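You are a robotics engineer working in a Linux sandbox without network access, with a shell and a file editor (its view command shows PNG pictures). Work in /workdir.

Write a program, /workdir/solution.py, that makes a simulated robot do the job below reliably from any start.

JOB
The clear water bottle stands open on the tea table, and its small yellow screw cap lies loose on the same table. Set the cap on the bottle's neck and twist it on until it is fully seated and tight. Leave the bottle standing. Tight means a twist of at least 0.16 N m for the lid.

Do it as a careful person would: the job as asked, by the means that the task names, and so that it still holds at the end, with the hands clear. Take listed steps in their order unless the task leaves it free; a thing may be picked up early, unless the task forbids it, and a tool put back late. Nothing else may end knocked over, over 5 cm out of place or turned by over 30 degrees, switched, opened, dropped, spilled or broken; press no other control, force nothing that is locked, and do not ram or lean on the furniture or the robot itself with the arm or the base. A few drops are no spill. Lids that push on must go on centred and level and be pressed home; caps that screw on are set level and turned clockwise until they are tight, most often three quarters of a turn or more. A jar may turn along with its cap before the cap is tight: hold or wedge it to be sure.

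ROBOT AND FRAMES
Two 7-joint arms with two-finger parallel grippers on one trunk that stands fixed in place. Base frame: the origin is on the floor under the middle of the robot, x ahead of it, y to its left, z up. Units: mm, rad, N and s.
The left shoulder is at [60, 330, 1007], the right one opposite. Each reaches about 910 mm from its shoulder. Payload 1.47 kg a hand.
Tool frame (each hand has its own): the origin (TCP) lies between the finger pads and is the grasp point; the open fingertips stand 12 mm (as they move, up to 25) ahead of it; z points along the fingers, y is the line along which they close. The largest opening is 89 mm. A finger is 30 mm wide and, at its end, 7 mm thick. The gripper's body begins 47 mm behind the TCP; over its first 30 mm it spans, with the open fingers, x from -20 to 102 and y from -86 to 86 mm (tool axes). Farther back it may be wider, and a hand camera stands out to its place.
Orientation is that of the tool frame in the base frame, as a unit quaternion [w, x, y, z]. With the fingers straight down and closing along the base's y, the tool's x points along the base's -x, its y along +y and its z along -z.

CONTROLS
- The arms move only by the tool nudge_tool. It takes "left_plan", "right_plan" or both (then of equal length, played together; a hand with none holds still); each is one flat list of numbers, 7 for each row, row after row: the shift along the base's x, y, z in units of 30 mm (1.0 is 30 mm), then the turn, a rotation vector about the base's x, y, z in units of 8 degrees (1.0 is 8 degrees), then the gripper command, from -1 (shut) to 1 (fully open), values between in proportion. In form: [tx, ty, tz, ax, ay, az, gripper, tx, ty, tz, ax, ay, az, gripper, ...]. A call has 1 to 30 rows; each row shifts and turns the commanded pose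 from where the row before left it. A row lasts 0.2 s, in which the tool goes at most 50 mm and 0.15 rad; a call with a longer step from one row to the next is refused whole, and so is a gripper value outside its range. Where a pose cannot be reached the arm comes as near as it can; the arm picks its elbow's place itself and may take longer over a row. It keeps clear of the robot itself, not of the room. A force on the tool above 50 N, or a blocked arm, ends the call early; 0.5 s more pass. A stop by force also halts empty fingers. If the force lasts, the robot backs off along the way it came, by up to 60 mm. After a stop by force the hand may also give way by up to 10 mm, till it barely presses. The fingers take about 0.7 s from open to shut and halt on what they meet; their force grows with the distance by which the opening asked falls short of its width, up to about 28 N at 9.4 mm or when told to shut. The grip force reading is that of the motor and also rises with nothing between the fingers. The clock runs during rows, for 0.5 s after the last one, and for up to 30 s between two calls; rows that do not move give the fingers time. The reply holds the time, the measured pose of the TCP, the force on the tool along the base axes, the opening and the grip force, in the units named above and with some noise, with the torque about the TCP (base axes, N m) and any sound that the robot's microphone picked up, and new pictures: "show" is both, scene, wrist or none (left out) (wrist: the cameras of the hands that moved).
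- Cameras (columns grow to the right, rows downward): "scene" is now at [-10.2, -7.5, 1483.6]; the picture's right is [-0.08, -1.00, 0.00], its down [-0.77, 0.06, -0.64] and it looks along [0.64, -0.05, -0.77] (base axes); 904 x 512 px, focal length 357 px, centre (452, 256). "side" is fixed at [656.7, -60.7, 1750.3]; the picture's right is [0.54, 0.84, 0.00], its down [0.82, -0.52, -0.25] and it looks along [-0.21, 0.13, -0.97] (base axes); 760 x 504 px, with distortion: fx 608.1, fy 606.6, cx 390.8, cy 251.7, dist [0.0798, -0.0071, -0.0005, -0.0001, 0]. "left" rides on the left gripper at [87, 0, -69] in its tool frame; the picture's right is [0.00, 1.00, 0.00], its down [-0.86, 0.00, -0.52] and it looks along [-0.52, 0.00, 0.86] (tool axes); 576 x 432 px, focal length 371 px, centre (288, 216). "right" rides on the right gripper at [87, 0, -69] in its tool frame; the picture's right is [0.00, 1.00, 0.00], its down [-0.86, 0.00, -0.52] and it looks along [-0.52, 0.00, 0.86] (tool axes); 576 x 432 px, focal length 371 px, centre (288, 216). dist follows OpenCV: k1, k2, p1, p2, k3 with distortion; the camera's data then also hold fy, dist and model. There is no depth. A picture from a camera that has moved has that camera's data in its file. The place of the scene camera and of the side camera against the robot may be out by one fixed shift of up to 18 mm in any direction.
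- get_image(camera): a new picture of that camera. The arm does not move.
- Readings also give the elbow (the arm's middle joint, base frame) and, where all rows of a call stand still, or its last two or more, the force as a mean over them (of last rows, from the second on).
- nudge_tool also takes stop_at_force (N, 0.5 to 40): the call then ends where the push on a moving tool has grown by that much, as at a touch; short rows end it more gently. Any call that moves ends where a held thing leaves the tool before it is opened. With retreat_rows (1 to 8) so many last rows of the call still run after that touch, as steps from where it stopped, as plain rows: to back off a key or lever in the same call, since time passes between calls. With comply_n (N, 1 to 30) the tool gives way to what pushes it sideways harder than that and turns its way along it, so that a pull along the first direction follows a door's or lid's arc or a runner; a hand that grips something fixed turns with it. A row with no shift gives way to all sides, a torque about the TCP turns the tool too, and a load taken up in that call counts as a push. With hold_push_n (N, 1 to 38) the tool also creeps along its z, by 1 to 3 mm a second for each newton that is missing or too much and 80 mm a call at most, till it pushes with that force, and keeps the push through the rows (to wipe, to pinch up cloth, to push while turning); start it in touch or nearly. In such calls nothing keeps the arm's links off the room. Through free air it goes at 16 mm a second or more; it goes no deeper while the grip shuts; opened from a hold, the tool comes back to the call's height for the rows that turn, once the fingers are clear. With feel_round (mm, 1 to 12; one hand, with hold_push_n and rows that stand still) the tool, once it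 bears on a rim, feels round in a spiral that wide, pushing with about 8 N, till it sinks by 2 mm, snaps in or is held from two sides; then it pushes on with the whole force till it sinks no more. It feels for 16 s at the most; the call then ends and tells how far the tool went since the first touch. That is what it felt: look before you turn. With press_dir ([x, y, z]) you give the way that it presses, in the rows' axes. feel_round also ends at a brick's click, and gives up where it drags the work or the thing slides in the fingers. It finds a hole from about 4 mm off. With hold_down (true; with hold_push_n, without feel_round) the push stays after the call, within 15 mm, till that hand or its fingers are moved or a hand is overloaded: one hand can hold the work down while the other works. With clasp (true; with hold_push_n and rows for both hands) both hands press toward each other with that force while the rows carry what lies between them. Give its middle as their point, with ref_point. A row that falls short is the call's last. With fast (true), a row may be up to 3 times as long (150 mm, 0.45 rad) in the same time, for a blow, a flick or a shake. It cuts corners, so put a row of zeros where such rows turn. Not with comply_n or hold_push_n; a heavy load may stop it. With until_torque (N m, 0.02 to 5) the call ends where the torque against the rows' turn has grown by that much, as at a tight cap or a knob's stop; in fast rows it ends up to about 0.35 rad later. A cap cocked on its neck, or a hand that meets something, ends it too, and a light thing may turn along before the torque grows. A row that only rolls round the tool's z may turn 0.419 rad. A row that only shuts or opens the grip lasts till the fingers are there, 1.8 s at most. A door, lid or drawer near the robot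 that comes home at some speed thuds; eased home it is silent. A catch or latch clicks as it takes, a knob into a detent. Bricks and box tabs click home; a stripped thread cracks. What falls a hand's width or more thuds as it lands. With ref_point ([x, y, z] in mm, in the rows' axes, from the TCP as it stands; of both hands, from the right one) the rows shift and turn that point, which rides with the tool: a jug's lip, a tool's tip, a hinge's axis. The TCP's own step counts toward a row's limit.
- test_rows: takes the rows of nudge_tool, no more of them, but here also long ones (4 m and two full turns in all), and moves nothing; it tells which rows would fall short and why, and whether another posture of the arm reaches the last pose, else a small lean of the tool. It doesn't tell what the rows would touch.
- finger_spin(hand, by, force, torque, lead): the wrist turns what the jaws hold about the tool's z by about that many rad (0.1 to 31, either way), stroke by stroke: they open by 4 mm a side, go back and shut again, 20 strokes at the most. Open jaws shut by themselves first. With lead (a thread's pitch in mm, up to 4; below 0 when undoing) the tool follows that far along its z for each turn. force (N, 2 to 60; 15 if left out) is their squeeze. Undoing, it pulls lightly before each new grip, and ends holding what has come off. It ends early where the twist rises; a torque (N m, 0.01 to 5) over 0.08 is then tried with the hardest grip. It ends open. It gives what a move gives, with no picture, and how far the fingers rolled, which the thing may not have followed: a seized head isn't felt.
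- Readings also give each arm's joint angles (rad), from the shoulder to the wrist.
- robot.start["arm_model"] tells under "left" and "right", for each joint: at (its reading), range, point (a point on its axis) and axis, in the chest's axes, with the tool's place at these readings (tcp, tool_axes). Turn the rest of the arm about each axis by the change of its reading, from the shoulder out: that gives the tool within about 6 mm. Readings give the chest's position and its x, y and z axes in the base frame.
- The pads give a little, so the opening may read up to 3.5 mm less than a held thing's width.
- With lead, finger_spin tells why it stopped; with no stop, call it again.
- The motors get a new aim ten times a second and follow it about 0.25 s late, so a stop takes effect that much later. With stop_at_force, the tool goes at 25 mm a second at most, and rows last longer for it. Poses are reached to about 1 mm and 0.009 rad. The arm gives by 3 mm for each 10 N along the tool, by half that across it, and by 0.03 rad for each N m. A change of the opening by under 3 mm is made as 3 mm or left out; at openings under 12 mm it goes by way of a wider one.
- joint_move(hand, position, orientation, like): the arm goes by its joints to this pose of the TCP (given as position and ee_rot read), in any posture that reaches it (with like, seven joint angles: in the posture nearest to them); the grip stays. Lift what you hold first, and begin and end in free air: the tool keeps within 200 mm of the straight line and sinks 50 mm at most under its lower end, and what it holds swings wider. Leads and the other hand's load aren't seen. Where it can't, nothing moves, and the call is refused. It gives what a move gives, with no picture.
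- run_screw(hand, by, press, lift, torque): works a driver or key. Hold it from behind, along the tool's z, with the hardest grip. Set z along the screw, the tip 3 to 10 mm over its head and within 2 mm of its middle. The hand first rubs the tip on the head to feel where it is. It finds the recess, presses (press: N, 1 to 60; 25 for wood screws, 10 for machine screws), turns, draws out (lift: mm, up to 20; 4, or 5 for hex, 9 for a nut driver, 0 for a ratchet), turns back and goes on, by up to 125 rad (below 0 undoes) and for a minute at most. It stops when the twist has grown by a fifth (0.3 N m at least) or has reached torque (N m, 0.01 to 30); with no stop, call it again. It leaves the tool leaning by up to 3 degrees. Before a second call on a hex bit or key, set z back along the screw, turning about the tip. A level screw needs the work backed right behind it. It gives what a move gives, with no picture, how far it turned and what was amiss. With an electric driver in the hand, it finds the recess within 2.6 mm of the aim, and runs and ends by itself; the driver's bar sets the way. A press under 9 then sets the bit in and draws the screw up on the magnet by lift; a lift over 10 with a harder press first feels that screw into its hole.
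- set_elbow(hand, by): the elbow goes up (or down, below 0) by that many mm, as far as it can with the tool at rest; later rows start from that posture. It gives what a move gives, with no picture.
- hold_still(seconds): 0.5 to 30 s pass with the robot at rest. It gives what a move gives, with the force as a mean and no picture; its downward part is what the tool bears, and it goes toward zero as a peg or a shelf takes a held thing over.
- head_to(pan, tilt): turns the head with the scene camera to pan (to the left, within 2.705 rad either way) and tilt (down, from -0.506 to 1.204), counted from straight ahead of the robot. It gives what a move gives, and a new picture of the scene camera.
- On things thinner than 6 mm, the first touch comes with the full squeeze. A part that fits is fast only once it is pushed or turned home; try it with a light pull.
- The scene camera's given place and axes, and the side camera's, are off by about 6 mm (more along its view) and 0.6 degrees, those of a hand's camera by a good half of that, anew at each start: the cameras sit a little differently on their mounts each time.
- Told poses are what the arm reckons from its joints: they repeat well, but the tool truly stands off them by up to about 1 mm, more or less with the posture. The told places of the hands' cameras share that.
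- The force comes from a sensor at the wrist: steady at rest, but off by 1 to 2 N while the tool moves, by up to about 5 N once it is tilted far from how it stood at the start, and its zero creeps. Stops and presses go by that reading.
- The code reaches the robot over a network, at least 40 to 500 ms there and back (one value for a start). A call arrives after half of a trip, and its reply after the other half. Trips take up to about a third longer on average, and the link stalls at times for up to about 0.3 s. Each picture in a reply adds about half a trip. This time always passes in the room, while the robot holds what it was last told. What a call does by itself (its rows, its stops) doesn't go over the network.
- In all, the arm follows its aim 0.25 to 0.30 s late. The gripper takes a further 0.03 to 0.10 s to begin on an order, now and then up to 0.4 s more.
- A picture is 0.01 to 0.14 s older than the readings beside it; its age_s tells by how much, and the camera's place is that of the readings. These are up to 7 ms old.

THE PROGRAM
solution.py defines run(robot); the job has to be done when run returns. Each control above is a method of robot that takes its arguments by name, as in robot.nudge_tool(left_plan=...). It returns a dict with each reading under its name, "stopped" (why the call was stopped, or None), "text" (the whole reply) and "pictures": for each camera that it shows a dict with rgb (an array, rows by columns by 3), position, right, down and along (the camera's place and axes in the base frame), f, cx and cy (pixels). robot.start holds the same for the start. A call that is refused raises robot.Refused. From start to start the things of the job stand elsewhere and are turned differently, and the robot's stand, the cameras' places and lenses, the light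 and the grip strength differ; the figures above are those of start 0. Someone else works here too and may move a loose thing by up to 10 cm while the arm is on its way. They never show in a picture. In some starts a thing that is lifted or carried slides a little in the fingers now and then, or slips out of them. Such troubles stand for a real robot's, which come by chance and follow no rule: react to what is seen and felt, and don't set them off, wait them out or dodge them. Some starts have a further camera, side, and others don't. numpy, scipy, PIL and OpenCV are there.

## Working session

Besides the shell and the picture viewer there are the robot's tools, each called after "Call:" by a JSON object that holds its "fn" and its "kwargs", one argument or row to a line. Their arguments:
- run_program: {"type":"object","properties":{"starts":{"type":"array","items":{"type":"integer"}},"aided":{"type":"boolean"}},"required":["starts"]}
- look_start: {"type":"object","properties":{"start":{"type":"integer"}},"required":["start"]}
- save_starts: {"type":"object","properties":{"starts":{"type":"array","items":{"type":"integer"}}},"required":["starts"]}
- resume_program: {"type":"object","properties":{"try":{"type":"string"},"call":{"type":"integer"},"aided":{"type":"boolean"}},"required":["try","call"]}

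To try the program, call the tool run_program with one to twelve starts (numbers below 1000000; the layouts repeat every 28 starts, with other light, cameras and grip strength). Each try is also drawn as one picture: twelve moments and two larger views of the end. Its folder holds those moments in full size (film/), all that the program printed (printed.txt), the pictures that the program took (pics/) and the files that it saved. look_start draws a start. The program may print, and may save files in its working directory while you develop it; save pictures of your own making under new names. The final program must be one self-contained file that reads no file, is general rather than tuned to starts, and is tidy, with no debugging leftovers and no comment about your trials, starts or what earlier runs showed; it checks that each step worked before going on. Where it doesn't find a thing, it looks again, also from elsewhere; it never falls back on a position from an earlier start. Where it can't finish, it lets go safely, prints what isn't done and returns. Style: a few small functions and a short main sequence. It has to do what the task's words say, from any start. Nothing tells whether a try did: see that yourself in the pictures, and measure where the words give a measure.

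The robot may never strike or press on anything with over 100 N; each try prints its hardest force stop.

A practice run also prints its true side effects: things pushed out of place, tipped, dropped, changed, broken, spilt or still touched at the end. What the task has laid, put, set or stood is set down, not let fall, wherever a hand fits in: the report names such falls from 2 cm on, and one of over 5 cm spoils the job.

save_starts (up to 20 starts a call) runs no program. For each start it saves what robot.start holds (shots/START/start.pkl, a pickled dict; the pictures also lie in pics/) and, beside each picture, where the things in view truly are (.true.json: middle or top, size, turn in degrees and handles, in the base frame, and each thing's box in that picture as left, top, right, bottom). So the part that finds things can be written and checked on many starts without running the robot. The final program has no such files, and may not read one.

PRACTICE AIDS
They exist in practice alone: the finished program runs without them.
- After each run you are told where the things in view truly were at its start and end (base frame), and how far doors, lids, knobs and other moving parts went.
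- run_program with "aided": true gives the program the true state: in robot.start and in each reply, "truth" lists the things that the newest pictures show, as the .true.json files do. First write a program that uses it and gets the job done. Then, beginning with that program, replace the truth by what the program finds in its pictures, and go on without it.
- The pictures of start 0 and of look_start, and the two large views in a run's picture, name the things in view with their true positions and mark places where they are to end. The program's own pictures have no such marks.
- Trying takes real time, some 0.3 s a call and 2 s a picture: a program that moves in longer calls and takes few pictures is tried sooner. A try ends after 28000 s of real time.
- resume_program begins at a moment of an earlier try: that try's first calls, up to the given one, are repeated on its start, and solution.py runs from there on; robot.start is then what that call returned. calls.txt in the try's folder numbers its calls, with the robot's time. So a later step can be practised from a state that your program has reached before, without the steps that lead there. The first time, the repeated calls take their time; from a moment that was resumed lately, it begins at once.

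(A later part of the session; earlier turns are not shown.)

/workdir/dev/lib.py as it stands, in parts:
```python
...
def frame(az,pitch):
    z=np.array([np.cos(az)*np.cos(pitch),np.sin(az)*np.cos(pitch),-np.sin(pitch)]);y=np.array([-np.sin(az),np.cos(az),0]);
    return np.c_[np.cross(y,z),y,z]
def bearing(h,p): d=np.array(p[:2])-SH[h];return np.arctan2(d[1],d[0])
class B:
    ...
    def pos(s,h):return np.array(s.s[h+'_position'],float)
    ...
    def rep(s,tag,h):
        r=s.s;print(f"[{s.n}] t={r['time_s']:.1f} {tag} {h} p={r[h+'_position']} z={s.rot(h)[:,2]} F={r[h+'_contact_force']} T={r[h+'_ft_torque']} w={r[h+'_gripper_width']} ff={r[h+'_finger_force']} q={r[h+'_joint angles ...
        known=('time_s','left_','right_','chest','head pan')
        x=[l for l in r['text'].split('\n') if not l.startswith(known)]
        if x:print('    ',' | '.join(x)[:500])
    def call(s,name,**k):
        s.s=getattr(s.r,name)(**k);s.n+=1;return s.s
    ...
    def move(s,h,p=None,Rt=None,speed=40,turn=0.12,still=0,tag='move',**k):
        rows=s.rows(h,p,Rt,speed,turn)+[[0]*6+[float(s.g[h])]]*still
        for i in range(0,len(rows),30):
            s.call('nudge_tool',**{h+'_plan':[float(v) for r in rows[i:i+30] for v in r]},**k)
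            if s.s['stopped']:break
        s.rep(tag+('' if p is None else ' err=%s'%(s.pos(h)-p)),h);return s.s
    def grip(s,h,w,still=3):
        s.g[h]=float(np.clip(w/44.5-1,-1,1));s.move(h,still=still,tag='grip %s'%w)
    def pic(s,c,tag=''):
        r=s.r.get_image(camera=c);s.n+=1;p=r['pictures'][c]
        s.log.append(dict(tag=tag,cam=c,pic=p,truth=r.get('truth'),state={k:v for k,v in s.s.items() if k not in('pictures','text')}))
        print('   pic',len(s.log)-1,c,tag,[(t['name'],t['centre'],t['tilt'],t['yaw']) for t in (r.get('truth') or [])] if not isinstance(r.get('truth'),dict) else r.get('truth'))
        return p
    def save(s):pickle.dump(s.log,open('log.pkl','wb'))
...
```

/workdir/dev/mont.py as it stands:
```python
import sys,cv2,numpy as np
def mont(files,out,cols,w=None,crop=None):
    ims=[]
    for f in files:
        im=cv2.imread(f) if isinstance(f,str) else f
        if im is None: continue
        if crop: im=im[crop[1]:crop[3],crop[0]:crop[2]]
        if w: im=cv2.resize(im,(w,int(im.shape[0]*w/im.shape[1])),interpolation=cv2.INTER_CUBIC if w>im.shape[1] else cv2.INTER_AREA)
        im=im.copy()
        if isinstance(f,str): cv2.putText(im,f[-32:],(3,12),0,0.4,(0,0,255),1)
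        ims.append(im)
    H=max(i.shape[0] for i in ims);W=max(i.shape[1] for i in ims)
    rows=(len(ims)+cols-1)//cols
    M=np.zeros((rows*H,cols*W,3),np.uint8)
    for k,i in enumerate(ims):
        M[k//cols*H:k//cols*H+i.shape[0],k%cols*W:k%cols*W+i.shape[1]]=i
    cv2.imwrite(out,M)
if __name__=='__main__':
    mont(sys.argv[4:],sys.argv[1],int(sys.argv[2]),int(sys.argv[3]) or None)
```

```bash
cd /workdir; head -12 runs/003_start0/printed.txt | cut -c1-420; ls runs/003_start0 runs/003_start0/*/; cat runs/003_start0/calls.txt | cut -c1-150; python3 -c "
import pickle
for l in pickle.load(open('runs/003_start0/log.pkl','rb'))[-1]['truth']: print(l)"
```

```text
[{'name': 'water bottle', 'centre': [708.0, -49.0, 906.0], 'size': [64.0, 64.0, 213.0], 'yaw': -85.0, 'tilt': 0, 'foot_top_z': [800.0, 1013.0]}]
640 every row is in reach
650 every row is in reach
660 every row is in reach
670 left hand would fall short: row 1 (row 1: joint 7 at its end (1 is at the shoulder); short by 11.0 mm and 0.0 rad; no clear posture reaches the last pose from here; it does with the tool turned by [0.0, -0.262, 0.0] rad about the base axes)
680 left hand would fall short: row 1 (row 1: joint 7 at its end (1 is at the shoulder); short by 25.0 mm and 0.0 rad; no clear posture reaches the last pose from here; it does with the tool turned by [0.0, -0.262, 0.0] rad about the base axes)
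[1] t=2.0 move err=[-0.2 -0.4 -0.4] left p=[399.8, 299.6, 1169.6] z=[-0. -0. -1.] F=[0.4, -0.4, -0.1] T=[0.05, 0.05, 0.0] w=88.8 ff=0.2 q=[1.051, -0.546, -0.628, 1.829, -0.312, 1.763, -2.705] stop=None
     left joints allow a turn about the tool's z of: [1.222, -6.283]
[2] t=4.8 move err=[-0.61  1.2  -0.7 ] right p=[450.5, -159.2, 1069.3] z=[ 0.8   0.34 -0.5 ] F=[0.3, -0.1, 1.0] T=[-0.03, 0.16, 0.03] w=88.8 ff=0.1 q=[0.485, -0.672, -0.297, 2.784, -1.138, -0.044, -2.244] stop=None
     right joints allow a turn about the tool's z of: [6.283, -1.047]
   pic 0 right  [('water bottle', [708.0, -49.0, 906.0], 0, -85.0), ('mug', [730.0, -270.0, 847.0], 0, -90.0), ('lid', [670.0, 50.0, 806.0], 0, 0.0)]
   pic 1 scene  [('water bottle', [708.0, -49.0, 906.0], 0, -85.0), ('mug', [730.0, -270.0, 847.0], 0, -90.0), ('lid', [670.0, 50.0, 806.0], 0, 0.0)]
runs/003_start0:
calls.txt
film
film.png
log.pkl
pics
printed.txt
solution.py

runs/003_start0/film/:
00_0s.png
01_0s.png
02_0s.png
03_5s.png
04_5s.png
05_5s.png
06_5s.png
07_5s.png
08_5s.png
09_8s.png
10_8s.png
11_8s.png

runs/003_start0/pics/:
000_left.json
000_left.png
000_right.json
000_right.png
000_scene.json
000_scene.png
000_side.json
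000_side.png
008_right.json
008_right.png
009_scene.json
009_scene.png
010_side.json
010_side.png
012_right.json
012_right.png
1 0.1 s test_rows
2 0.2 s test_rows
3 0.2 s test_rows
4 0.3 s test_rows
5 0.3 s test_rows
6 2.0 s nudge_tool
7 4.8 s nudge_tool
8 4.8 s get_image
9 4.9 s get_image
10 5.0 s get_image
11 8.0 s nudge_tool
12 8.1 s get_image
{'name': 'water bottle', 'centre': [708.0, -49.0, 906.0], 'size': [64.0, 64.0, 213.0], 'yaw': -85.0, 'tilt': 0, 'foot_top_z': [800.0, 1013.0]}
{'name': 'mug', 'centre': [730.0, -270.0, 847.0], 'size': [116.0, 78.0, 95.0], 'yaw': -90.0, 'tilt': 0, 'foot_top_z': [800.0, 895.0], 'handles': [[730.0, -324.0, 855.0]]}
{'name': 'lid', 'centre': [670.0, 50.0, 806.0], 'size': [32.0, 32.0, 13.0], 'yaw': 0.0, 'tilt': 0, 'foot_top_z': [800.0, 813.0]}
{'name': 'kettle switch', 'centre': [813.0, -7.0, 838.0], 'handles': [[809.0, -10.0, 842.0]], 'moves': 'turns', 'axis': [0.5, -0.87, 0.0], 'pivot': [847.0, 12.0, 838.0], 'now': 0.0, 'shut_open': [0.0, 14.0]}
{'name': 'mug', 'centre': [810.0, -400.0, 847.0], 'size': [116.0, 78.0, 95.0], 'yaw': -90.0, 'tilt': 0, 'foot_top_z': [800.0, 895.0], 'handles': [[810.0, -454.0, 855.0]]}
{'name': 'kettle lid', 'centre': [911.0, 45.0, 1015.0], 'handles': [[910.0, 61.0, 1038.0]], 'moves': 'turns', 'axis': [1.0, 0.0, 0.0], 'pivot': [910.0, -14.0, 1015.0], 'now': -0.0, 'shut_open': [0.0, 82.0]}
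{'name': 'kettle', 'centre': [910.0, 17.0, 914.0], 'size': [219.0, 156.0, 196.0], 'yaw': -90.0, 'tilt': 0, 'foot_top_z': [816.0, 1012.0], 'handles': [[910.0, -77.0, 929.0]]}
```

View /workdir/runs/003_start0/film.png

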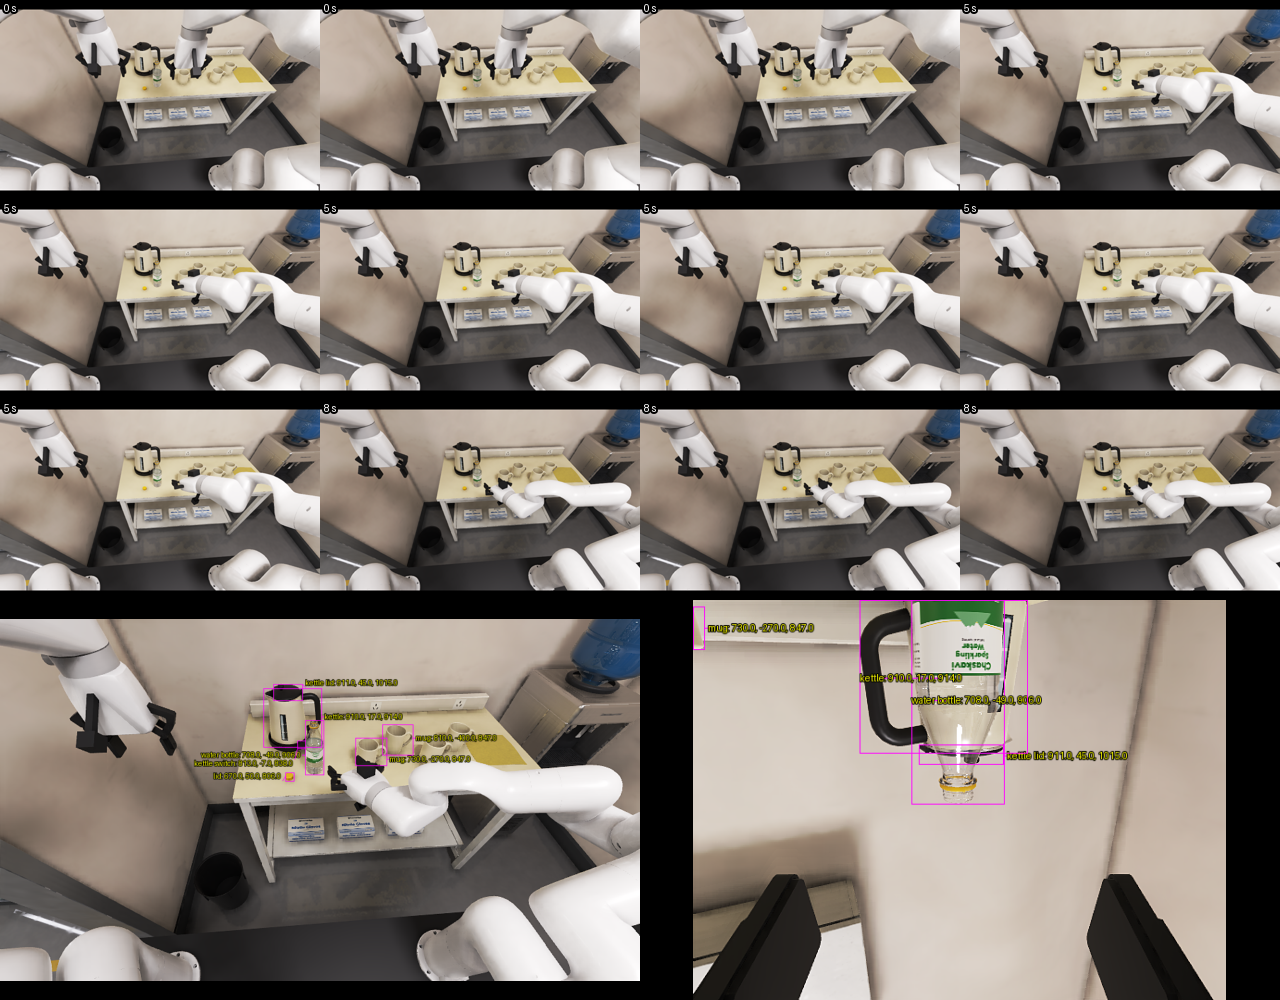

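```bash
cd /workdir; sed -i "s/t\['tilt'\],t\['yaw'\]) for t in (r.get('truth') or \[\])\]/t.get('tilt'),t.get('yaw')) for t in (r.get('truth') or []) if t['name'] in ('lid','water bottle')]/" dev/lib.py; python3 - <<'E'
import json,cv2,numpy as np
p={k:np.array(v) for k,v in json.load(open('runs/003_start0/pics/012_right.json')).items()};im=cv2.imread('runs/003_start0/pics/012_right.png')
c=np.array([708,-49,0.]);d=c[:2]-p['position'][:2];d/=np.linalg.norm(d);n=np.array([d[1],-d[0],0])
Z,S=np.meshgrid(np.arange(1030,860,-0.2),np.arange(-60,60,0.2),indexing='ij')
P=c+S[...,None]*n+Z[...,None]*[0,0,1]-p['position'];w=P@p['along']
o=cv2.remap(im,(p['cx']+p['f']*(P@p['right'])/w).astype('f'),(p['cy']+p['f']*(P@p['down'])/w).astype('f'),cv2.INTER_CUBIC)
for z in range(870,1030,10): cv2.line(o,(0,(1030-z)*5),(60,(1030-z)*5),(0,0,255));cv2.putText(o,str(z),(62,(1030-z)*5+4),0,.45,(0,0,255))
for s in range(-40,41,10): cv2.line(o,(300+s*5,0),(300+s*5,30),(0,0,255))
cv2.imwrite('dev/m.png',o);print(p)
E
```

```text
{'position': array([ 448.6, -163.1,  907.1]), 'right': array([-3.975e-01,  9.176e-01,  1.000e-04]), 'down': array([-0.3323, -0.144 ,  0.9322]), 'along': array([0.8553, 0.3705, 0.3621]), 'f': array(370.7), 'cx': array(288.), 'cy': array(216.), 'age_s': array(0.038)}
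```

View /workdir/dev/m.png

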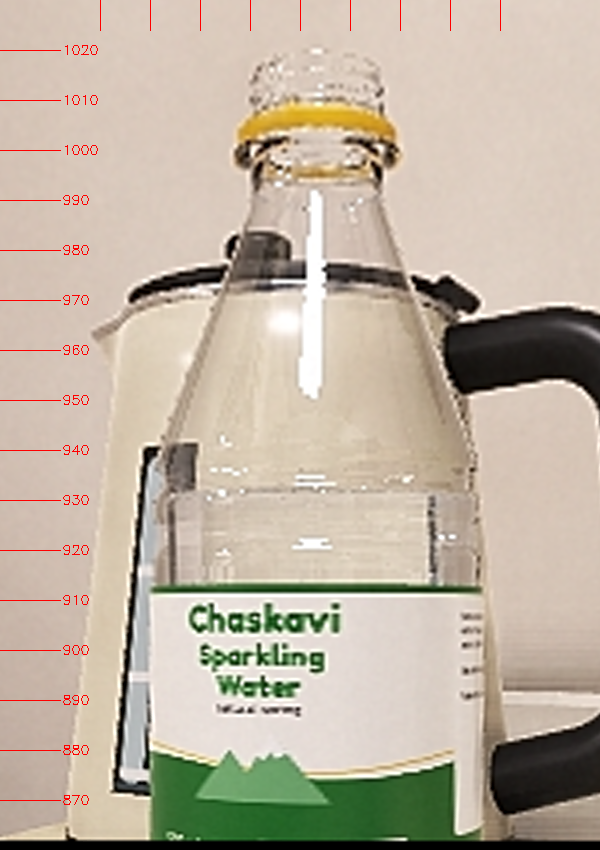

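```bash
cd /workdir; cat >> dev/lib.py <<'E'
def Rz(a):return R.from_rotvec([0,0,a]).as_matrix()
def up(az,pitch):return frame(az,np.radians(pitch))@Rz(np.pi)
def dirv(az,pitch=0):return frame(az,np.radians(pitch))[:,2]
E
cat > solution.py <<'E'
import sys;sys.path.insert(0,'/workdir/dev')
from lib import *
def run(robot):
    b=B(robot)
    try: go(b,robot)
    finally: b.save()
def go(b,robot):
    bot=np.array([708,-49,932.])
    b.move('left',[400,300,1170],frame(0,np.pi/2))
    az=bearing('right',bot)
    b.move('right',[450,-250,1200],frame(az,np.pi/2)@Rz(1.7))
    b.move('right',[450,-250,1200],up(az,90));b.pic('right')
    b.move('right',bot-dirv(az,35)*220,up(az,35));b.pic('right');b.pic('scene')
    b.move('right',bot-dirv(az,20)*130,up(az,20));b.pic('right')
    b.move('right',bot-dirv(az,20)*70,up(az,20));b.pic('right');b.pic('scene')
    b.move('right',bot,up(az,20),speed=15);b.pic('right')
    b.grip('right',70);b.grip('right',65);b.grip('right',62);b.grip('right',59);b.pic('right');b.pic('scene');b.pic('left')
    b.move('right',bot+[0,0,25],speed=8,still=3);b.pic('right');b.pic('scene');b.pic('side')
    b.move('right',[605,-130,957],speed=15,still=3);b.pic('scene')
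    b.move('right',[605,-130,920],speed=4,stop_at_force=3);b.move('right',still=3);b.pic('scene')
    b.grip('right',89);b.pic('scene')
    b.move('right',[605,-130,885],up(az,0),speed=15,turn=0.06);b.grip('right',59);b.pic('scene');b.pic('left');b.pic('right')
    cap=np.array([670,50,806.]);al=0
    b.move('left',[*(cap[:2]-[60,-20]),1000],frame(al,np.pi/2));b.pic('left')
    b.move('left',[*cap[:2],900],frame(al,np.pi/2));b.pic('left')
    b.grip('left',50)
    b.move('left',[*cap[:2],850],frame(al,np.pi/2));b.pic('left');b.pic('scene')
    b.move('left',[*cap[:2],810],speed=3,stop_at_force=3);b.move('left',still=3);b.pic('left')
    b.move('left',b.pos('left')+[0,0,4],still=2)
    b.grip('left',25);b.pic('left')
    b.move('left',b.pos('left')+[0,0,30],speed=10,still=2);b.pic('left');b.pic('scene')
E
```

```text
(no output)
```

Call:
{"fn": "run_program", "kwargs": {
  "starts": [0],
  "aided": true
}}

```text
start 0: the program ran to its end; ended at 54 s after 54 calls; force stops 0; side effects: water bottle is still touched; water bottle/cap is still touched; picture: runs/004_start0/film.png
truly, at the start (base frame, mm): water bottle middle [708.0, -49.0, 906.0], turned -85.0 degrees
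truly, at the end (base frame, mm): water bottle middle [605.0, -129.0, 907.0], turned -84.0 degrees; lid middle [670.0, 48.0, 836.0], turned 0.0 degrees; kettle switch middle [813.0, -7.0, 838.0], turned to 0.0 degrees (shut 0.0, open 14.0); mug middle [730.0, -270.0, 847.0], turned -90.0 degrees; kettle middle [910.0, 17.0, 914.0], turned -90.0 degrees; kettle base middle [910.0, 48.0, 811.0], turned -90.0 degrees; kettle lid middle [911.0, 45.0, 1015.0], turned to -0.0 degrees (shut 0.0, open 82.0); mug middle [810.0, -400.0, 847.0], turned -90.0 degrees; mug middle [730.0, -530.0, 847.0], turned -90.0 degrees
truly, parts that move: kettle switch turns from 0 (shut) to 14 (open) degrees: 0 at the start, 0 to 0 on the way, 0 at the end; kettle lid turns from 0 (shut) to 82 (open) degrees: -0 at the start, -0 to -0 on the way, -0 at the end
0.01 -1.  ] F=[0.4, 0.5, -0.1] T=[-0.06, 0.06, 0.01] w=50.0 ff=0.2 q=[0.791, 0.922, -0.62, 1.143, 0.51, 1.223, -2.943] stop=None
     left joints allow a turn about the tool's z of: [0.175, -6.109]
   pic 21 left  [('water bottle', [605.0, -129.0, 906.0], 0, -84.0), ('lid', [670.0, 50.0, 806.0], 0, 0.0)]
   pic 22 scene  [('water bottle', [605.0, -129.0, 906.0], 0, -84.0), ('lid', [670.0, 50.0, 806.0], 0, 0.0)]
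[46] t=47.2 move err=[ 0.1  0.5 12.8] left p=[670.1, 50.5, 822.8] z=[-0.    0.01 -1.  ] F=[0.4, 0.5, 0.8] T=[-0.03, 0.07, 0.0] w=50.0 ff=0.1 q=[0.785, 0.948, -0.597, 1.173, 0.515, 1.166, -2.95] stop=stopped in row 11 (left hand): the force on the tool changed by as much as was asked; the commanded pose now lies on the row's line, as far along as the tool got
     left joints allow a turn about the tool's z of: [0.175, -6.109] | stopped in row 11 (left hand): the force on the tool changed by as much as was asked; the commanded pose now lies on the row's line, as far along as the tool got
[47] t=48.6 move left p=[670.0, 50.4, 822.9] z=[-0.    0.01 -1.  ] F=[0.5, 0.4, 0.8] T=[-0.04, 0.09, 0.0] w=50.0 ff=0.1 q=[0.785, 0.948, -0.597, 1.173, 0.513, 1.166, -2.95] stop=None
     left joints allow a turn about the tool's z of: [0.175, -6.109]
   pic 23 left  [('water bottle', [605.0, -129.0, 907.0], 0, -84.0), ('lid', [670.0, 50.0, 806.0], 0, 0.0)]
[49] t=49.9 move err=[-0.2 -0.2  0. ] left p=[669.8, 50.2, 826.9] z=[ 0.    0.01 -1.  ] F=[0.2, 0.3, -0.4] T=[-0.05, 0.02, 0.01] w=50.0 ff=0.1 q=[0.785, 0.941, -0.597, 1.173, 0.51, 1.173, -2.946] stop=None
     left joints allow a turn about the tool's z of: [0.175, -6.109]
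[50] t=51.7 grip 25 left p=[669.8, 50.2, 826.8] z=[-0.    0.01 -1.  ] F=[0.3, 0.3, -0.3] T=[-0.03, 0.03, 0.0] w=31.2 ff=16.8 q=[0.785, 0.942, -0.597, 1.173, 0.51, 1.173, -2.946] stop=None
     left joints allow a turn about the tool's z of: [0.175, -6.109]
   pic 24 left  [('water bottle', [605.0, -129.0, 907.0], 0, -84.0), ('lid', [670.0, 49.0, 807.0], 0, 0.0)]
[52] t=53.4 move err=[ 0.4 -0.4  0.1] left p=[670.2, 49.8, 856.9] z=[-0.    0.01 -1.  ] F=[0.0, -0.1, -0.3] T=[0.01, 0.0, 0.0] w=31.2 ff=16.3 q=[0.777, 0.909, -0.599, 1.134, 0.485, 1.232, -2.93] stop=None
     left joints allow a turn about the tool's z of: [0.175, -6.109]
   pic 25 left  [('water bottle', [605.0, -129.0, 907.0], 0, -84.0), ('lid', [670.0, 48.0, 836.0], 0, 0.0)]
   pic 26 scene  [('water bottle', [605.0, -129.0, 907.0], 0, -84.0), ('lid', [670.0, 48.0, 836.0], 0, 0.0)]
```

```bash
cd /workdir; grep -v "allow a turn" runs/004_start0/printed.txt | head -48 | sed 's/water bottle/B/g; s/stop=None//' | cut -c1-230; cat > dev/show.py <<'E'
import sys,pickle,cv2
sys.path.insert(0,'/workdir/dev')
from mont import mont
L=pickle.load(open(sys.argv[1]+'/log.pkl','rb'))
ims=[]
for i in map(int,sys.argv[4:]):
    im=L[i]['pic']['rgb'][...,::-1].copy()
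    if L[i]['cam']=='scene': im=cv2.resize(im[40:328,280:664],(576,432),interpolation=cv2.INTER_CUBIC)
    cv2.putText(im,f"{i} {L[i]['cam']} {L[i]['tag']}",(5,20),0,.7,(0,0,255),2);ims.append(im)
mont(ims,'/workdir/dev/m.png',int(sys.argv[2]),int(sys.argv[3]))
E
python3 dev/show.py runs/004_start0 4 480 0 1 3 4 6 8 9 12 16 17 18 19 20 21 25 26
```

```text
[1] t=1.8 move err=[-0.2  0.4 -0.9] left p=[399.8, 300.4, 1169.1] z=[-0. -0. -1.] F=[0.3, 0.1, 0.0] T=[-0.03, 0.04, 0.0] w=88.8 ff=0.2 q=[1.051, -0.548, -0.628, 1.831, -0.314, 1.763, -2.705] 
[2] t=4.6 move err=[0.1 0.9 0. ] right p=[450.1, -249.1, 1200.0] z=[-0.    0.01 -1.  ] F=[-0.2, 0.7, 0.2] T=[-0.1, -0.03, 0.0] w=88.8 ff=0.1 q=[0.731, -0.194, -0.443, 1.546, -0.079, 1.772, -1.574] 
[3] t=7.8 move err=[-0.2 -1.4  0.7] right p=[449.8, -251.4, 1200.7] z=[-0.  0. -1.] F=[-0.1, 0.2, 0.3] T=[-0.03, -0.01, 0.01] w=88.8 ff=0.1 q=[0.565, -0.182, -0.309, 1.546, -0.054, 1.772, -0.157] 
   pic 0 right  [('B', [708.0, -49.0, 906.0], 0, -85.0)]
[5] t=10.3 move err=[-0.06  0.1   0.51] right p=[542.6, -120.6, 1058.7] z=[ 0.75  0.32 -0.58] F=[0.4, 1.0, 0.8] T=[-0.09, 0.14, -0.08] w=88.8 ff=0.0 q=[0.4, -0.276, -0.044, 2.548, -0.284, -0.093, 0.25] 
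   pic 1 right  [('B', [708.0, -49.0, 906.0], 0, -85.0), ('lid', [670.0, 50.0, 806.0], 0, 0.0)]
   pic 2 scene  [('B', [708.0, -49.0, 906.0], 0, -85.0), ('lid', [670.0, 50.0, 806.0], 0, 0.0)]
[8] t=11.7 move err=[-0.02  0.   -0.26] right p=[595.9, -97.6, 976.2] z=[ 0.86  0.38 -0.34] F=[-0.3, 0.4, 1.8] T=[-0.09, 0.23, -0.06] w=88.8 ff=0.0 q=[0.016, 0.278, 0.438, 2.496, 0.091, -0.834, -0.157] 
   pic 3 right  [('B', [708.0, -49.0, 906.0], 0, -85.0), ('lid', [670.0, 50.0, 806.0], 0, 0.0)]
[10] t=12.8 move err=[-0.15 -0.03 -1.24] right p=[647.5, -75.2, 954.7] z=[ 0.86  0.38 -0.34] F=[0.2, 0.5, 1.1] T=[-0.05, 0.16, -0.04] w=88.8 ff=0.0 q=[0.079, 0.476, 0.401, 2.278, 0.119, -0.822, -0.243] 
   pic 4 right  [('B', [708.0, -49.0, 906.0], 0, -85.0), ('lid', [670.0, 50.0, 806.0], 0, 0.0)]
   pic 5 scene  [('B', [708.0, -49.0, 906.0], 0, -85.0), ('lid', [670.0, 50.0, 806.0], 0, 0.0)]
[13] t=14.6 move err=[ 0.1 -0.2  0.8] right p=[708.1, -49.2, 932.8] z=[ 0.86  0.37 -0.35] F=[0.4, 0.4, 0.9] T=[-0.04, 0.16, -0.01] w=88.8 ff=0.0 q=[0.147, 0.67, 0.356, 2.0, 0.14, -0.731, -0.3] 
   pic 6 right  [('B', [708.0, -49.0, 906.0], 0, -85.0), ('lid', [670.0, 50.0, 806.0], 0, 0.0)]
[15] t=16.3 grip 70 right p=[707.8, -49.2, 932.7] z=[ 0.86  0.37 -0.35] F=[0.3, 0.4, 1.0] T=[-0.05, 0.17, -0.01] w=70.0 ff=0.1 q=[0.147, 0.67, 0.356, 2.0, 0.14, -0.733, -0.3] 
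[16] t=17.9 grip 65 right p=[707.8, -49.3, 932.7] z=[ 0.86  0.37 -0.35] F=[0.5, 0.2, 1.3] T=[-0.05, 0.2, 0.02] w=64.8 ff=0.1 q=[0.147, 0.67, 0.356, 2.0, 0.14, -0.733, -0.3] 
[17] t=19.3 grip 62 right p=[708.0, -49.6, 932.8] z=[ 0.86  0.37 -0.35] F=[0.8, -0.7, 0.6] T=[-0.05, 0.08, 0.0] w=62.0 ff=1.2 q=[0.147, 0.67, 0.356, 2.0, 0.14, -0.733, -0.302] 
[18] t=20.8 grip 59 right p=[708.0, -49.7, 932.8] z=[ 0.86  0.37 -0.34] F=[0.3, -0.3, 0.6] T=[0.03, 0.09, 0.01] w=61.6 ff=6.5 q=[0.147, 0.67, 0.356, 2.0, 0.14, -0.733, -0.3] 
   pic 7 right  [('B', [708.0, -49.0, 907.0], 0, -85.0), ('lid', [670.0, 50.0, 806.0], 0, 0.0)]
   pic 8 scene  [('B', [708.0, -49.0, 907.0], 0, -85.0), ('lid', [670.0, 50.0, 806.0], 0, 0.0)]
   pic 9 left  [('B', [708.0, -49.0, 907.0], 0, -85.0), ('lid', [670.0, 50.0, 806.0], 0, 0.0)]
[22] t=23.1 move err=[0.2 0.7 0.2] right p=[708.2, -48.3, 957.2] z=[ 0.86  0.37 -0.35] F=[0.3, 0.2, -3.2] T=[-0.04, 0.18, 0.01] w=61.6 ff=6.5 q=[0.15, 0.607, 0.356, 2.007, 0.164, -0.682, -0.302] 
   pic 10 right  [('B', [708.0, -47.0, 931.0], 0, -85.0), ('lid', [670.0, 50.0, 806.0], 0, 0.0)]
   pic 11 scene  [('B', [708.0, -47.0, 931.0], 0, -85.0), ('lid', [670.0, 50.0, 806.0], 0, 0.0)]
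   pic 12 side  [('B', [708.0, -47.0, 931.0], 0, -85.0), ('lid', [670.0, 50.0, 806.0], 0, 0.0)]
[26] t=26.4 move err=[-0.7 -0.4  0.5] right p=[604.3, -130.4, 957.5] z=[ 0.86  0.37 -0.35] F=[0.5, 0.2, -3.5] T=[-0.02, 0.14, 0.01] w=61.6 ff=6.4 q=[-0.066, 0.33, 0.407, 2.508, -0.051, -0.881, -0.119] 
   pic 13 scene  [('B', [604.0, -130.0, 931.0], 0, -85.0), ('lid', [670.0, 50.0, 806.0], 0, 0.0)]
[28] t=28.9 move err=[ 0.2 -0.6 12.5] right p=[605.2, -130.6, 932.5] z=[ 0.86  0.37 -0.35] F=[0.6, 0.2, -2.4] T=[-0.09, 0.16, 0.0] w=61.6 ff=6.4 q=[-0.047, 0.419, 0.389, 2.492, -0.045, -0.949, -0.154] stop=stopped in row 9 (right 
[29] t=30.2 move right p=[605.4, -130.5, 932.8] z=[ 0.86  0.37 -0.35] F=[0.5, 0.5, -3.3] T=[-0.04, 0.16, -0.01] w=61.6 ff=6.4 q=[-0.047, 0.419, 0.389, 2.492, -0.047, -0.949, -0.152] 
   pic 14 scene  [('B', [605.0, -130.0, 907.0], 0, -85.0), ('lid', [670.0, 50.0, 806.0], 0, 0.0)]
[31] t=32.0 grip 89 right p=[605.3, -130.5, 932.7] z=[ 0.86  0.37 -0.35] F=[0.4, 0.3, 1.1] T=[-0.04, 0.18, 0.0] w=88.8 ff=0.2 q=[-0.047, 0.419, 0.389, 2.492, -0.047, -0.949, -0.152] 
   pic 15 scene  [('B', [605.0, -129.0, 906.0], 0, -85.0), ('lid', [670.0, 50.0, 806.0], 0, 0.0)]
[33] t=34.0 move err=[ 0.5  0.4 -0.1] right p=[605.5, -129.6, 884.9] z=[ 0.92  0.4  -0.  ] F=[0.5, 0.0, 1.5] T=[-0.05, 0.23, 0.05] w=88.8 ff=0.1 q=[0.019, 0.918, 0.316, 2.274, -0.19, -1.548, -0.253] 
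[34] t=35.6 grip 59 right p=[605.7, -129.9, 885.1] z=[0.92 0.4  0.  ] F=[0.7, -0.6, 2.3] T=[-0.03, 0.2, 0.02] w=61.2 ff=6.1 q=[0.019, 0.918, 0.316, 2.274, -0.19, -1.548, -0.253] 
   pic 16 scene  [('B', [605.0, -129.0, 907.0], 0, -84.0), ('lid', [670.0, 50.0, 806.0], 0, 0.0)]
   pic 17 left  [('B', [605.0, -129.0, 907.0], 0, -84.0), ('lid', [670.0, 50.0, 806.0], 0, 0.0)]
   pic 18 right  [('B', [605.0, -129.0, 907.0], 0, -84.0), ('lid', [670.0, 50.0, 806.0], 0, 0.0)]
[38] t=38.4 move err=[ 0.4 -0.3  0.9] left p=[610.4, 69.7, 1000.9] z=[-0.  0. -1.] F=[0.1, -0.3, 0.1] T=[0.03, 0.02, 0.0] w=88.8 ff=0.1 q=[0.939, 0.586, -0.737, 1.281, 0.384, 1.419, -2.908] 
   pic 19 left  [('B', [605.0, -129.0, 906.0], 0, -84.0), ('lid', [670.0, 50.0, 806.0], 0, 0.0)]
[40] t=40.5 move err=[-0.1 -0.4  1.1] left p=[669.9, 49.6, 901.1] z=[ 0. -0. -1.] F=[0.2, 0.5, -0.3] T=[-0.07, 0.03, 0.0] w=88.8 ff=0.1 q=[0.785, 0.88, -0.651, 1.072, 0.504, 1.332, -2.943] 
   pic 20 left  [('B', [605.0, -129.0, 907.0], 0, -84.0), ('lid', [670.0, 50.0, 806.0], 0, 0.0)]
[42] t=43.2 grip 50 left p=[670.1, 49.8, 899.6] z=[ 0. -0. -1.] F=[0.2, 0.1, -0.4] T=[-0.02, 0.02, 0.0] w=50.0 ff=0.1 q=[0.785, 0.881, -0.649, 1.075, 0.504, 1.328, -2.943] 
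[43] t=44.2 move err=[0.2 0.  0.5] left p=[670.2, 50.0, 850.5] z=[ 0.    0.01 -1.  ] F=[0.4, 0.5, -0.1] T=[-0.06, 0.06, 0.01] w=50.0 ff=0.2 q=[0.791, 0.922, -0.62, 1.143, 0.51, 1.223, -2.943] 
   pic 21 left  [('B', [605.0, -129.0, 906.0], 0, -84.0), ('lid', [670.0, 50.0, 806.0], 0, 0.0)]
   pic 22 scene  [('B', [605.0, -129.0, 906.0], 0, -84.0), ('lid', [670.0, 50.0, 806.0], 0, 0.0)]
[46] t=47.2 move err=[ 0.1  0.5 12.8] left p=[670.1, 50.5, 822.8] z=[-0.    0.01 -1.  ] F=[0.4, 0.5, 0.8] T=[-0.03, 0.07, 0.0] w=50.0 ff=0.1 q=[0.785, 0.948, -0.597, 1.173, 0.515, 1.166, -2.95] stop=stopped in row 11 (left hand): 
[47] t=48.6 move left p=[670.0, 50.4, 822.9] z=[-0.    0.01 -1.  ] F=[0.5, 0.4, 0.8] T=[-0.04, 0.09, 0.0] w=50.0 ff=0.1 q=[0.785, 0.948, -0.597, 1.173, 0.513, 1.166, -2.95] 
   pic 23 left  [('B', [605.0, -129.0, 907.0], 0, -84.0), ('lid', [670.0, 50.0, 806.0], 0, 0.0)]
```

View /workdir/dev/m.png

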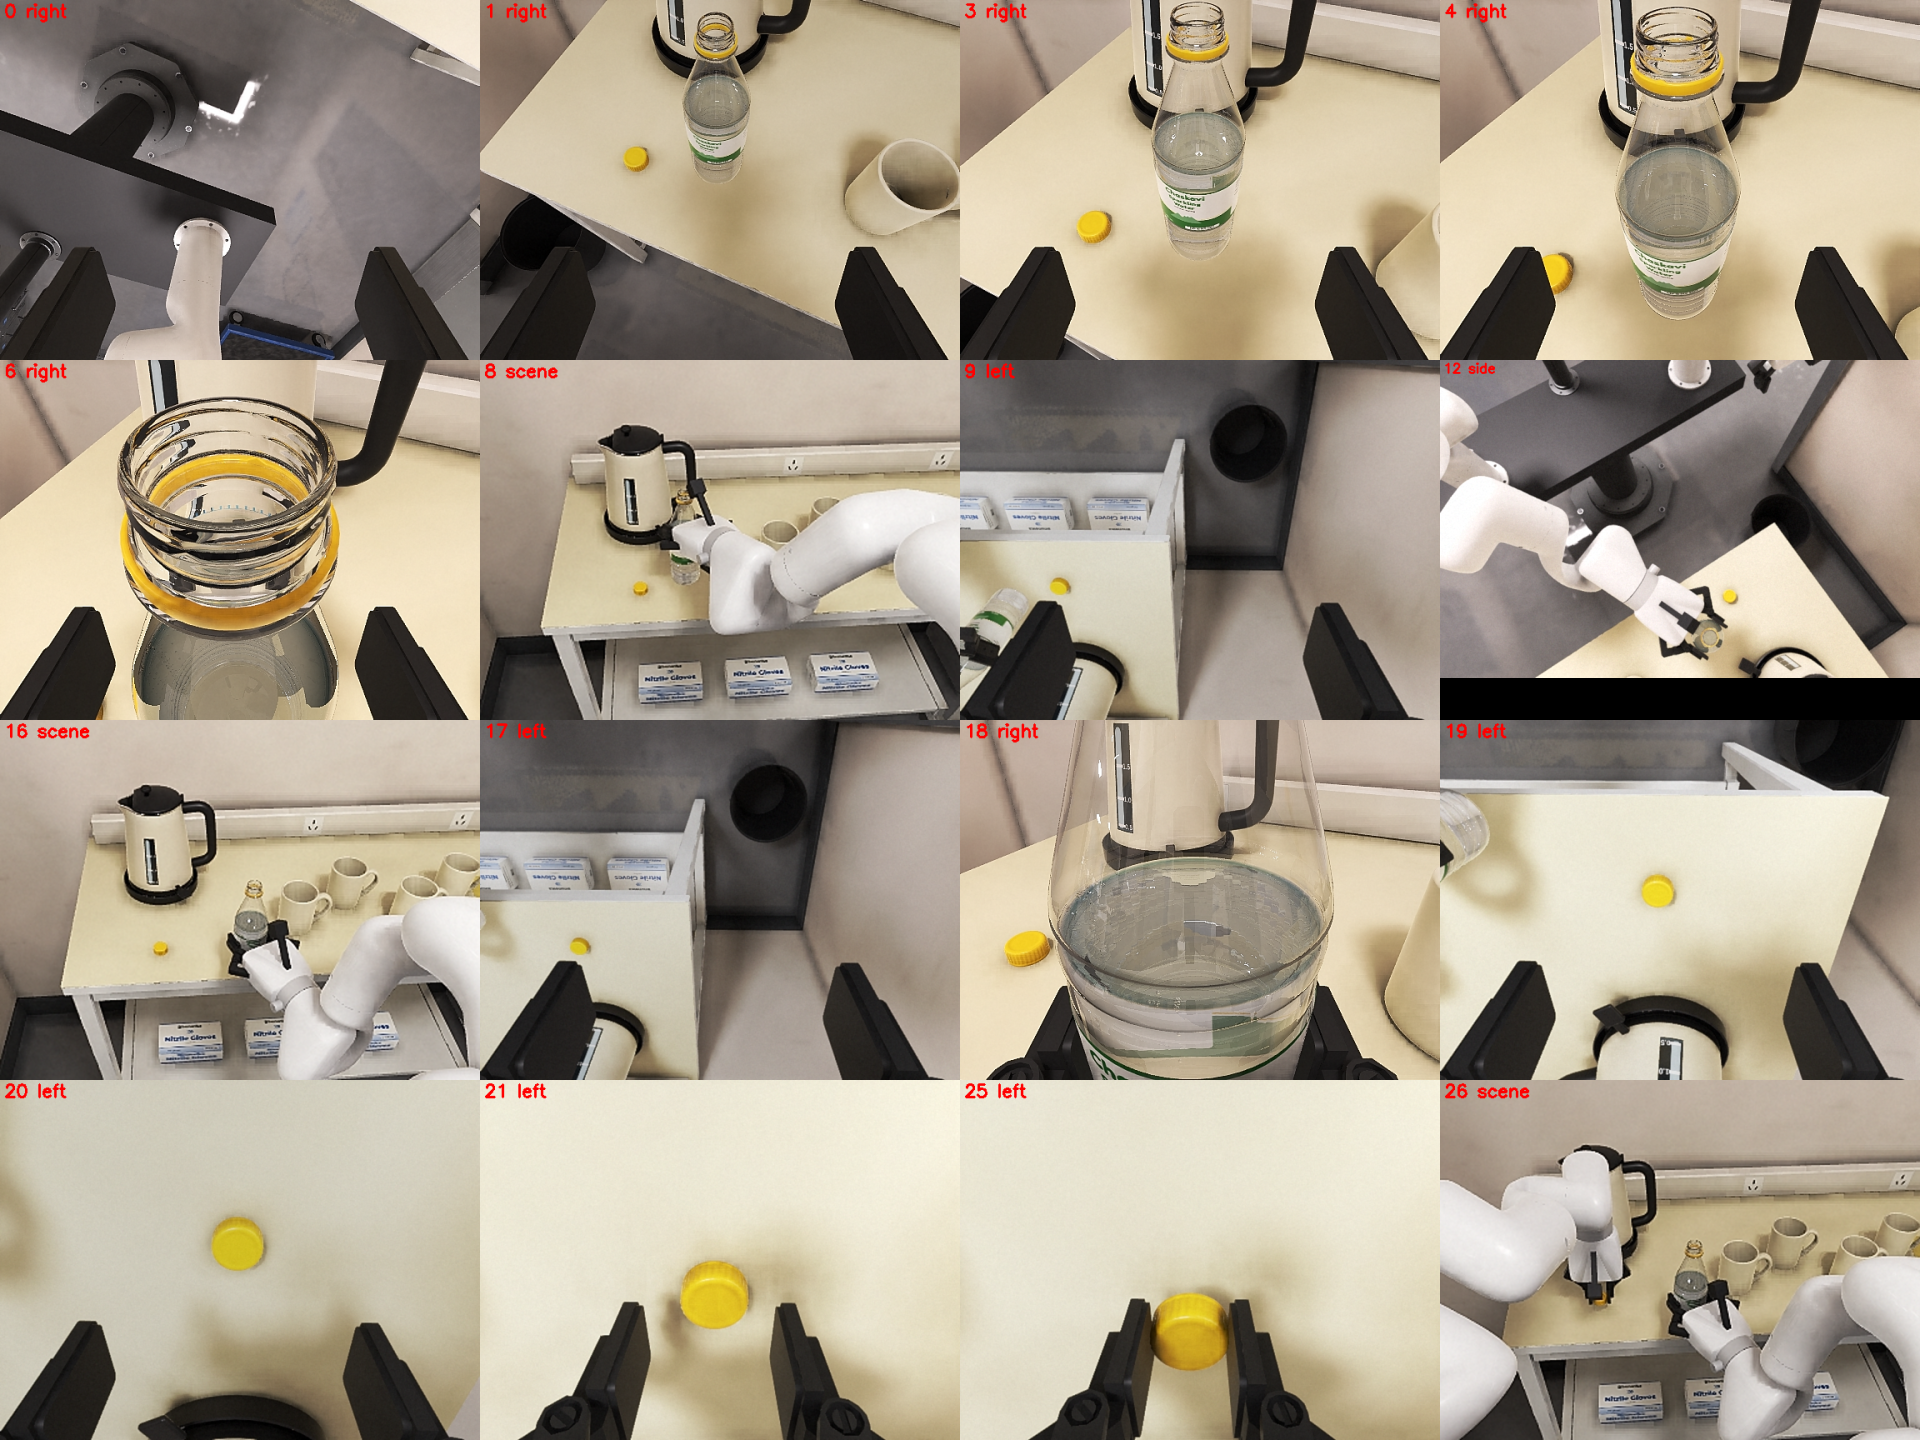

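```bash
cd /workdir; sed -i "s/if not l.startswith(known)\]/if not l.startswith(known) and 'allow a turn' not in l and l!=r['stopped']]/" dev/lib.py; cat > solution.py <<'E'
import sys;sys.path.insert(0,'/workdir/dev')
from lib import *
def run(robot):
    b=B(robot)
    try: go(b,robot)
    finally: b.save()
def go(b,robot):
    b.g['left']=25/44.5-1;b.grip('right',0)
    b.move('left',[620,130,1060],frame(0,np.pi/2))
    b.move('left',[560,130,1080],frame(0.6,np.pi/2))
    b.move('right',b.pos('right')+[0,0,15],speed=8)
    w=np.array([605,120,900.]);az=bearing('right',w)
    b.move('right',w,up(az,0),speed=15)
    b.move('right',w-[0,0,25],speed=3,stop_at_force=5);b.move('right',still=3);b.pic('scene');b.pic('left')
    b.move('left',[605,120,1080],frame(0.6,np.pi/2),still=2);b.pic('left')
    b.move('left',[605,120,1060],frame(0.6,np.pi/2),still=2);b.pic('left')
    b.move('left',[605,120,1048],frame(0.6,np.pi/2),still=2);b.pic('left');b.pic('scene');b.pic('right')
    b.move('left',[605,120,1020],speed=1.5,stop_at_force=4);b.move('left',still=3);b.pic('left');b.pic('scene')
    b.move('left',still=6,hold_push_n=6);b.pic('left')
    b.call('finger_spin',hand='left',by=12,force=25,torque=0.25,lead=3);b.rep('spin','left');print(b.s['text'][-600:]);b.pic('left');b.pic('scene')
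E
```

```text
(no output)
```

Call:
{"fn": "resume_program", "kwargs": {
  "try": "runs/004_start0",
  "call": 52,
  "aided": true
}}

```text
start 0: the program ran to its end; ended at 116 s after 26 calls; force stops 0; side effects: water bottle is still touched; picture: runs/005_start0/film.png
truly, at the start (base frame, mm): water bottle middle [708.0, -49.0, 906.0], turned -85.0 degrees
truly, at the end (base frame, mm): water bottle middle [605.0, 120.0, 907.0], turned -67.0 degrees; lid middle [604.0, 120.0, 1011.0], turned 123.0 degrees; kettle switch middle [813.0, -7.0, 838.0], turned to 0.0 degrees (shut 0.0, open 14.0); kettle lid middle [911.0, 45.0, 1015.0], turned to -0.0 degrees (shut 0.0, open 82.0); kettle middle [910.0, 17.0, 914.0], turned -90.0 degrees; kettle base middle [910.0, 48.0, 811.0], turned -90.0 degrees; mug middle [730.0, -270.0, 847.0], turned -90.0 degrees
truly, parts that move: kettle switch turns from 0 (shut) to 14 (open) degrees: 0 at the start, 0 to 0 on the way, 0 at the end; kettle lid turns from 0 (shut) to 82 (open) degrees: -0 at the start, -0 to -0 on the way, -0 at the end
605.0, 121.0, 907.0], 0, -68.0), ('lid', [606.0, 119.0, 1027.0], 0, 34.0)]
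   pic 5 scene  [('water bottle', [605.0, 121.0, 907.0], 0, -68.0), ('lid', [606.0, 119.0, 1027.0], 0, 34.0)]
   pic 6 right  [('water bottle', [605.0, 121.0, 907.0], 0, -68.0), ('lid', [606.0, 119.0, 1027.0], 0, 34.0)]
[18] t=75.9 move err=[ 0.7  0.3 19.8] left p=[605.7, 120.3, 1039.8] z=[ 0.  0. -1.] F=[0.4, 0.3, 0.0] T=[-0.04, 0.03, -0.01] w=31.2 ff=16.1 q=[0.923, 0.485, -0.778, 1.319, 0.332, 1.47, -2.37] stop=stopped in row 9 (left hand): the force on the tool changed by as much as was asked; the commanded pose now lies on the row's line, as far along as the tool got
[19] t=77.3 move left p=[605.8, 120.4, 1039.9] z=[ 0.  0. -1.] F=[0.3, 0.4, -0.3] T=[-0.07, 0.04, 0.01] w=31.2 ff=16.4 q=[0.923, 0.485, -0.778, 1.319, 0.332, 1.47, -2.37] stop=None
   pic 7 left  [('water bottle', [605.0, 121.0, 907.0], 0, -68.0), ('lid', [606.0, 119.0, 1020.0], 0, 34.0)]
   pic 8 scene  [('water bottle', [605.0, 121.0, 907.0], 0, -68.0), ('lid', [606.0, 119.0, 1020.0], 0, 34.0)]
[22] t=79.5 move left p=[606.1, 120.3, 1039.8] z=[ 0.  0. -1.] F=[0.1, 0.2, 5.2] T=[-0.02, 0.14, 0.0] w=31.2 ff=16.1 q=[0.923, 0.483, -0.777, 1.321, 0.33, 1.464, -2.37] stop=None
   pic 9 left  [('water bottle', [605.0, 121.0, 907.0], 0, -68.0), ('lid', [606.0, 119.0, 1020.0], 0, 34.0)]
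[24] t=115.7 spin left p=[604.1, 120.3, 1038.5] z=[-0.    0.01 -1.  ] F=[0.5, 0.0, -0.3] T=[0.01, 0.07, 0.0] w=47.2 ff=0.2 q=[0.84, 0.445, -0.642, 1.333, 0.257, 1.449, 0.295] stop=the twist at the wrist rose to the torque asked for
     fingers rolled: 4.398 | strokes: 4 | stopped: the twist at the wrist rose to the torque asked for
229.2, 1253.1]
right_position: [605.6, 120.0, 885.3]
right_ee_rot: [-0.238, 0.665, 0.239, 0.666]
right_contact_force: [0.7, 0.3, -3.0]
right_mean force: [0.79, 0.38, -3.0]
right_ft_torque: [-0.09, 0.16, 0.06]
right_gripper_width: 60.1
right_finger_force: 23.5
right_joint angles: [0.372, 1.101, 0.431, 1.787, -0.11, -1.237, -0.353]
right_elbow: [316.1, -207.0, 1097.0]
chest position: [0.1, -0.1, 1006.9]
chest axes: [[1.0, 0.0, -0.0001], [0.0, 1.0, 0.0], [0.0001, 0.0, 1.0]]
head pan, tilt: [-0.08, 0.876]
fingers rolled: 4.398
strokes: 4
stopped: the twist at the wrist rose to the torque asked for
   pic 10 left  [('water bottle', [605.0, 120.0, 907.0], 1, -67.0), ('lid', [604.0, 120.0, 1011.0], 1, 123.0)]
   pic 11 scene  [('water bottle', [605.0, 120.0, 907.0], 1, -67.0), ('lid', [604.0, 120.0, 1011.0], 1, 123.0)]
```

```bash
cd /workdir; head -14 runs/005_start0/printed.txt | sed 's/water bottle/B/g; s/stop=None//' | cut -c1-230; python3 dev/show.py runs/005_start0 4 480 0 1 2 3 4 5 6 7 8 9 10 11
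```

```text
[1] t=55.0 grip 0 right p=[605.0, -129.9, 885.2] z=[0.92 0.4  0.  ] F=[1.2, 0.3, 1.2] T=[0.01, 0.11, 0.04] w=60.1 ff=24.1 q=[0.019, 0.916, 0.316, 2.276, -0.188, -1.546, -0.251] 
[2] t=57.6 move err=[-0.8 -0.6 -0.1] left p=[619.2, 129.4, 1059.9] z=[-0. -0. -1.] F=[0.1, 0.1, 0.0] T=[-0.01, 0.02, 0.0] w=31.2 ff=17.0 q=[0.806, 0.517, -0.7, 1.187, 0.325, 1.545, -2.979] 
[3] t=59.5 move err=[ 0.5  0.8 -0.8] left p=[560.5, 130.8, 1079.2] z=[-0. -0. -1.] F=[0.6, 0.2, -0.5] T=[-0.02, 0.09, 0.0] w=31.2 ff=16.8 q=[1.072, 0.3, -0.85, 1.447, 0.229, 1.494, -2.314] 
[4] t=60.5 move err=[-0.1 -0.5 -0.4] right p=[604.9, -130.3, 899.8] z=[ 0.92  0.4  -0.  ] F=[0.9, 0.5, -2.7] T=[-0.04, 0.22, 0.0] w=60.1 ff=24.7 q=[0.012, 0.864, 0.325, 2.306, -0.178, -1.525, -0.244] 
[5] t=64.5 move err=[ 0.   0.6 -0.5] right p=[605.0, 120.6, 899.5] z=[0.77 0.64 0.  ] F=[0.6, 0.4, -3.3] T=[-0.06, 0.13, 0.03] w=60.1 ff=24.0 q=[0.365, 1.061, 0.443, 1.813, -0.096, -1.225, -0.356] 
[6] t=66.8 move err=[ 0.6  0.  10.2] right p=[605.6, 120.0, 885.2] z=[0.77 0.63 0.  ] F=[0.7, 0.6, -1.2] T=[-0.07, 0.18, -0.01] w=60.1 ff=24.1 q=[0.372, 1.101, 0.433, 1.787, -0.11, -1.237, -0.353] stop=stopped in row 8 (right hand
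[7] t=68.2 move right p=[605.5, 120.0, 885.2] z=[0.77 0.64 0.  ] F=[0.4, 0.7, -2.9] T=[-0.08, 0.17, -0.01] w=60.1 ff=24.5 q=[0.372, 1.101, 0.433, 1.787, -0.11, -1.237, -0.353] 
   pic 0 scene  [('B', [605.0, 121.0, 907.0], 0, -68.0), ('lid', [561.0, 129.0, 1059.0], 1, 34.0)]
   pic 1 left  [('B', [605.0, 121.0, 907.0], 0, -68.0), ('lid', [561.0, 129.0, 1059.0], 1, 34.0)]
[10] t=70.7 move err=[-1.   1.2  0. ] left p=[604.0, 121.2, 1080.0] z=[-0.   -0.01 -1.  ] F=[0.4, -0.1, -0.5] T=[0.02, 0.05, 0.0] w=31.2 ff=15.9 q=[0.892, 0.499, -0.794, 1.182, 0.354, 1.592, -2.372] 
   pic 2 left  [('B', [605.0, 121.0, 907.0], 0, -68.0), ('lid', [604.0, 120.0, 1060.0], 1, 34.0)]
[12] t=72.0 move err=[ 0.  -0.3  0.6] left p=[605.0, 119.7, 1060.6] z=[ 0.  0. -1.] F=[0.2, 0.0, -0.6] T=[0.0, 0.03, 0.0] w=31.2 ff=17.0 q=[0.911, 0.494, -0.789, 1.248, 0.34, 1.532, -2.37] 
   pic 3 left  [('B', [605.0, 121.0, 907.0], 0, -68.0), ('lid', [605.0, 119.0, 1040.0], 0, 34.0)]
[14] t=73.3 move err=[ 0.3 -0.2 -0.2] left p=[605.3, 119.8, 1047.8] z=[ 0.  0. -1.] F=[0.0, 0.0, -0.4] T=[0.02, 0.0, 0.0] w=31.2 ff=16.4 q=[0.922, 0.489, -0.784, 1.293, 0.335, 1.492, -2.37] 
```

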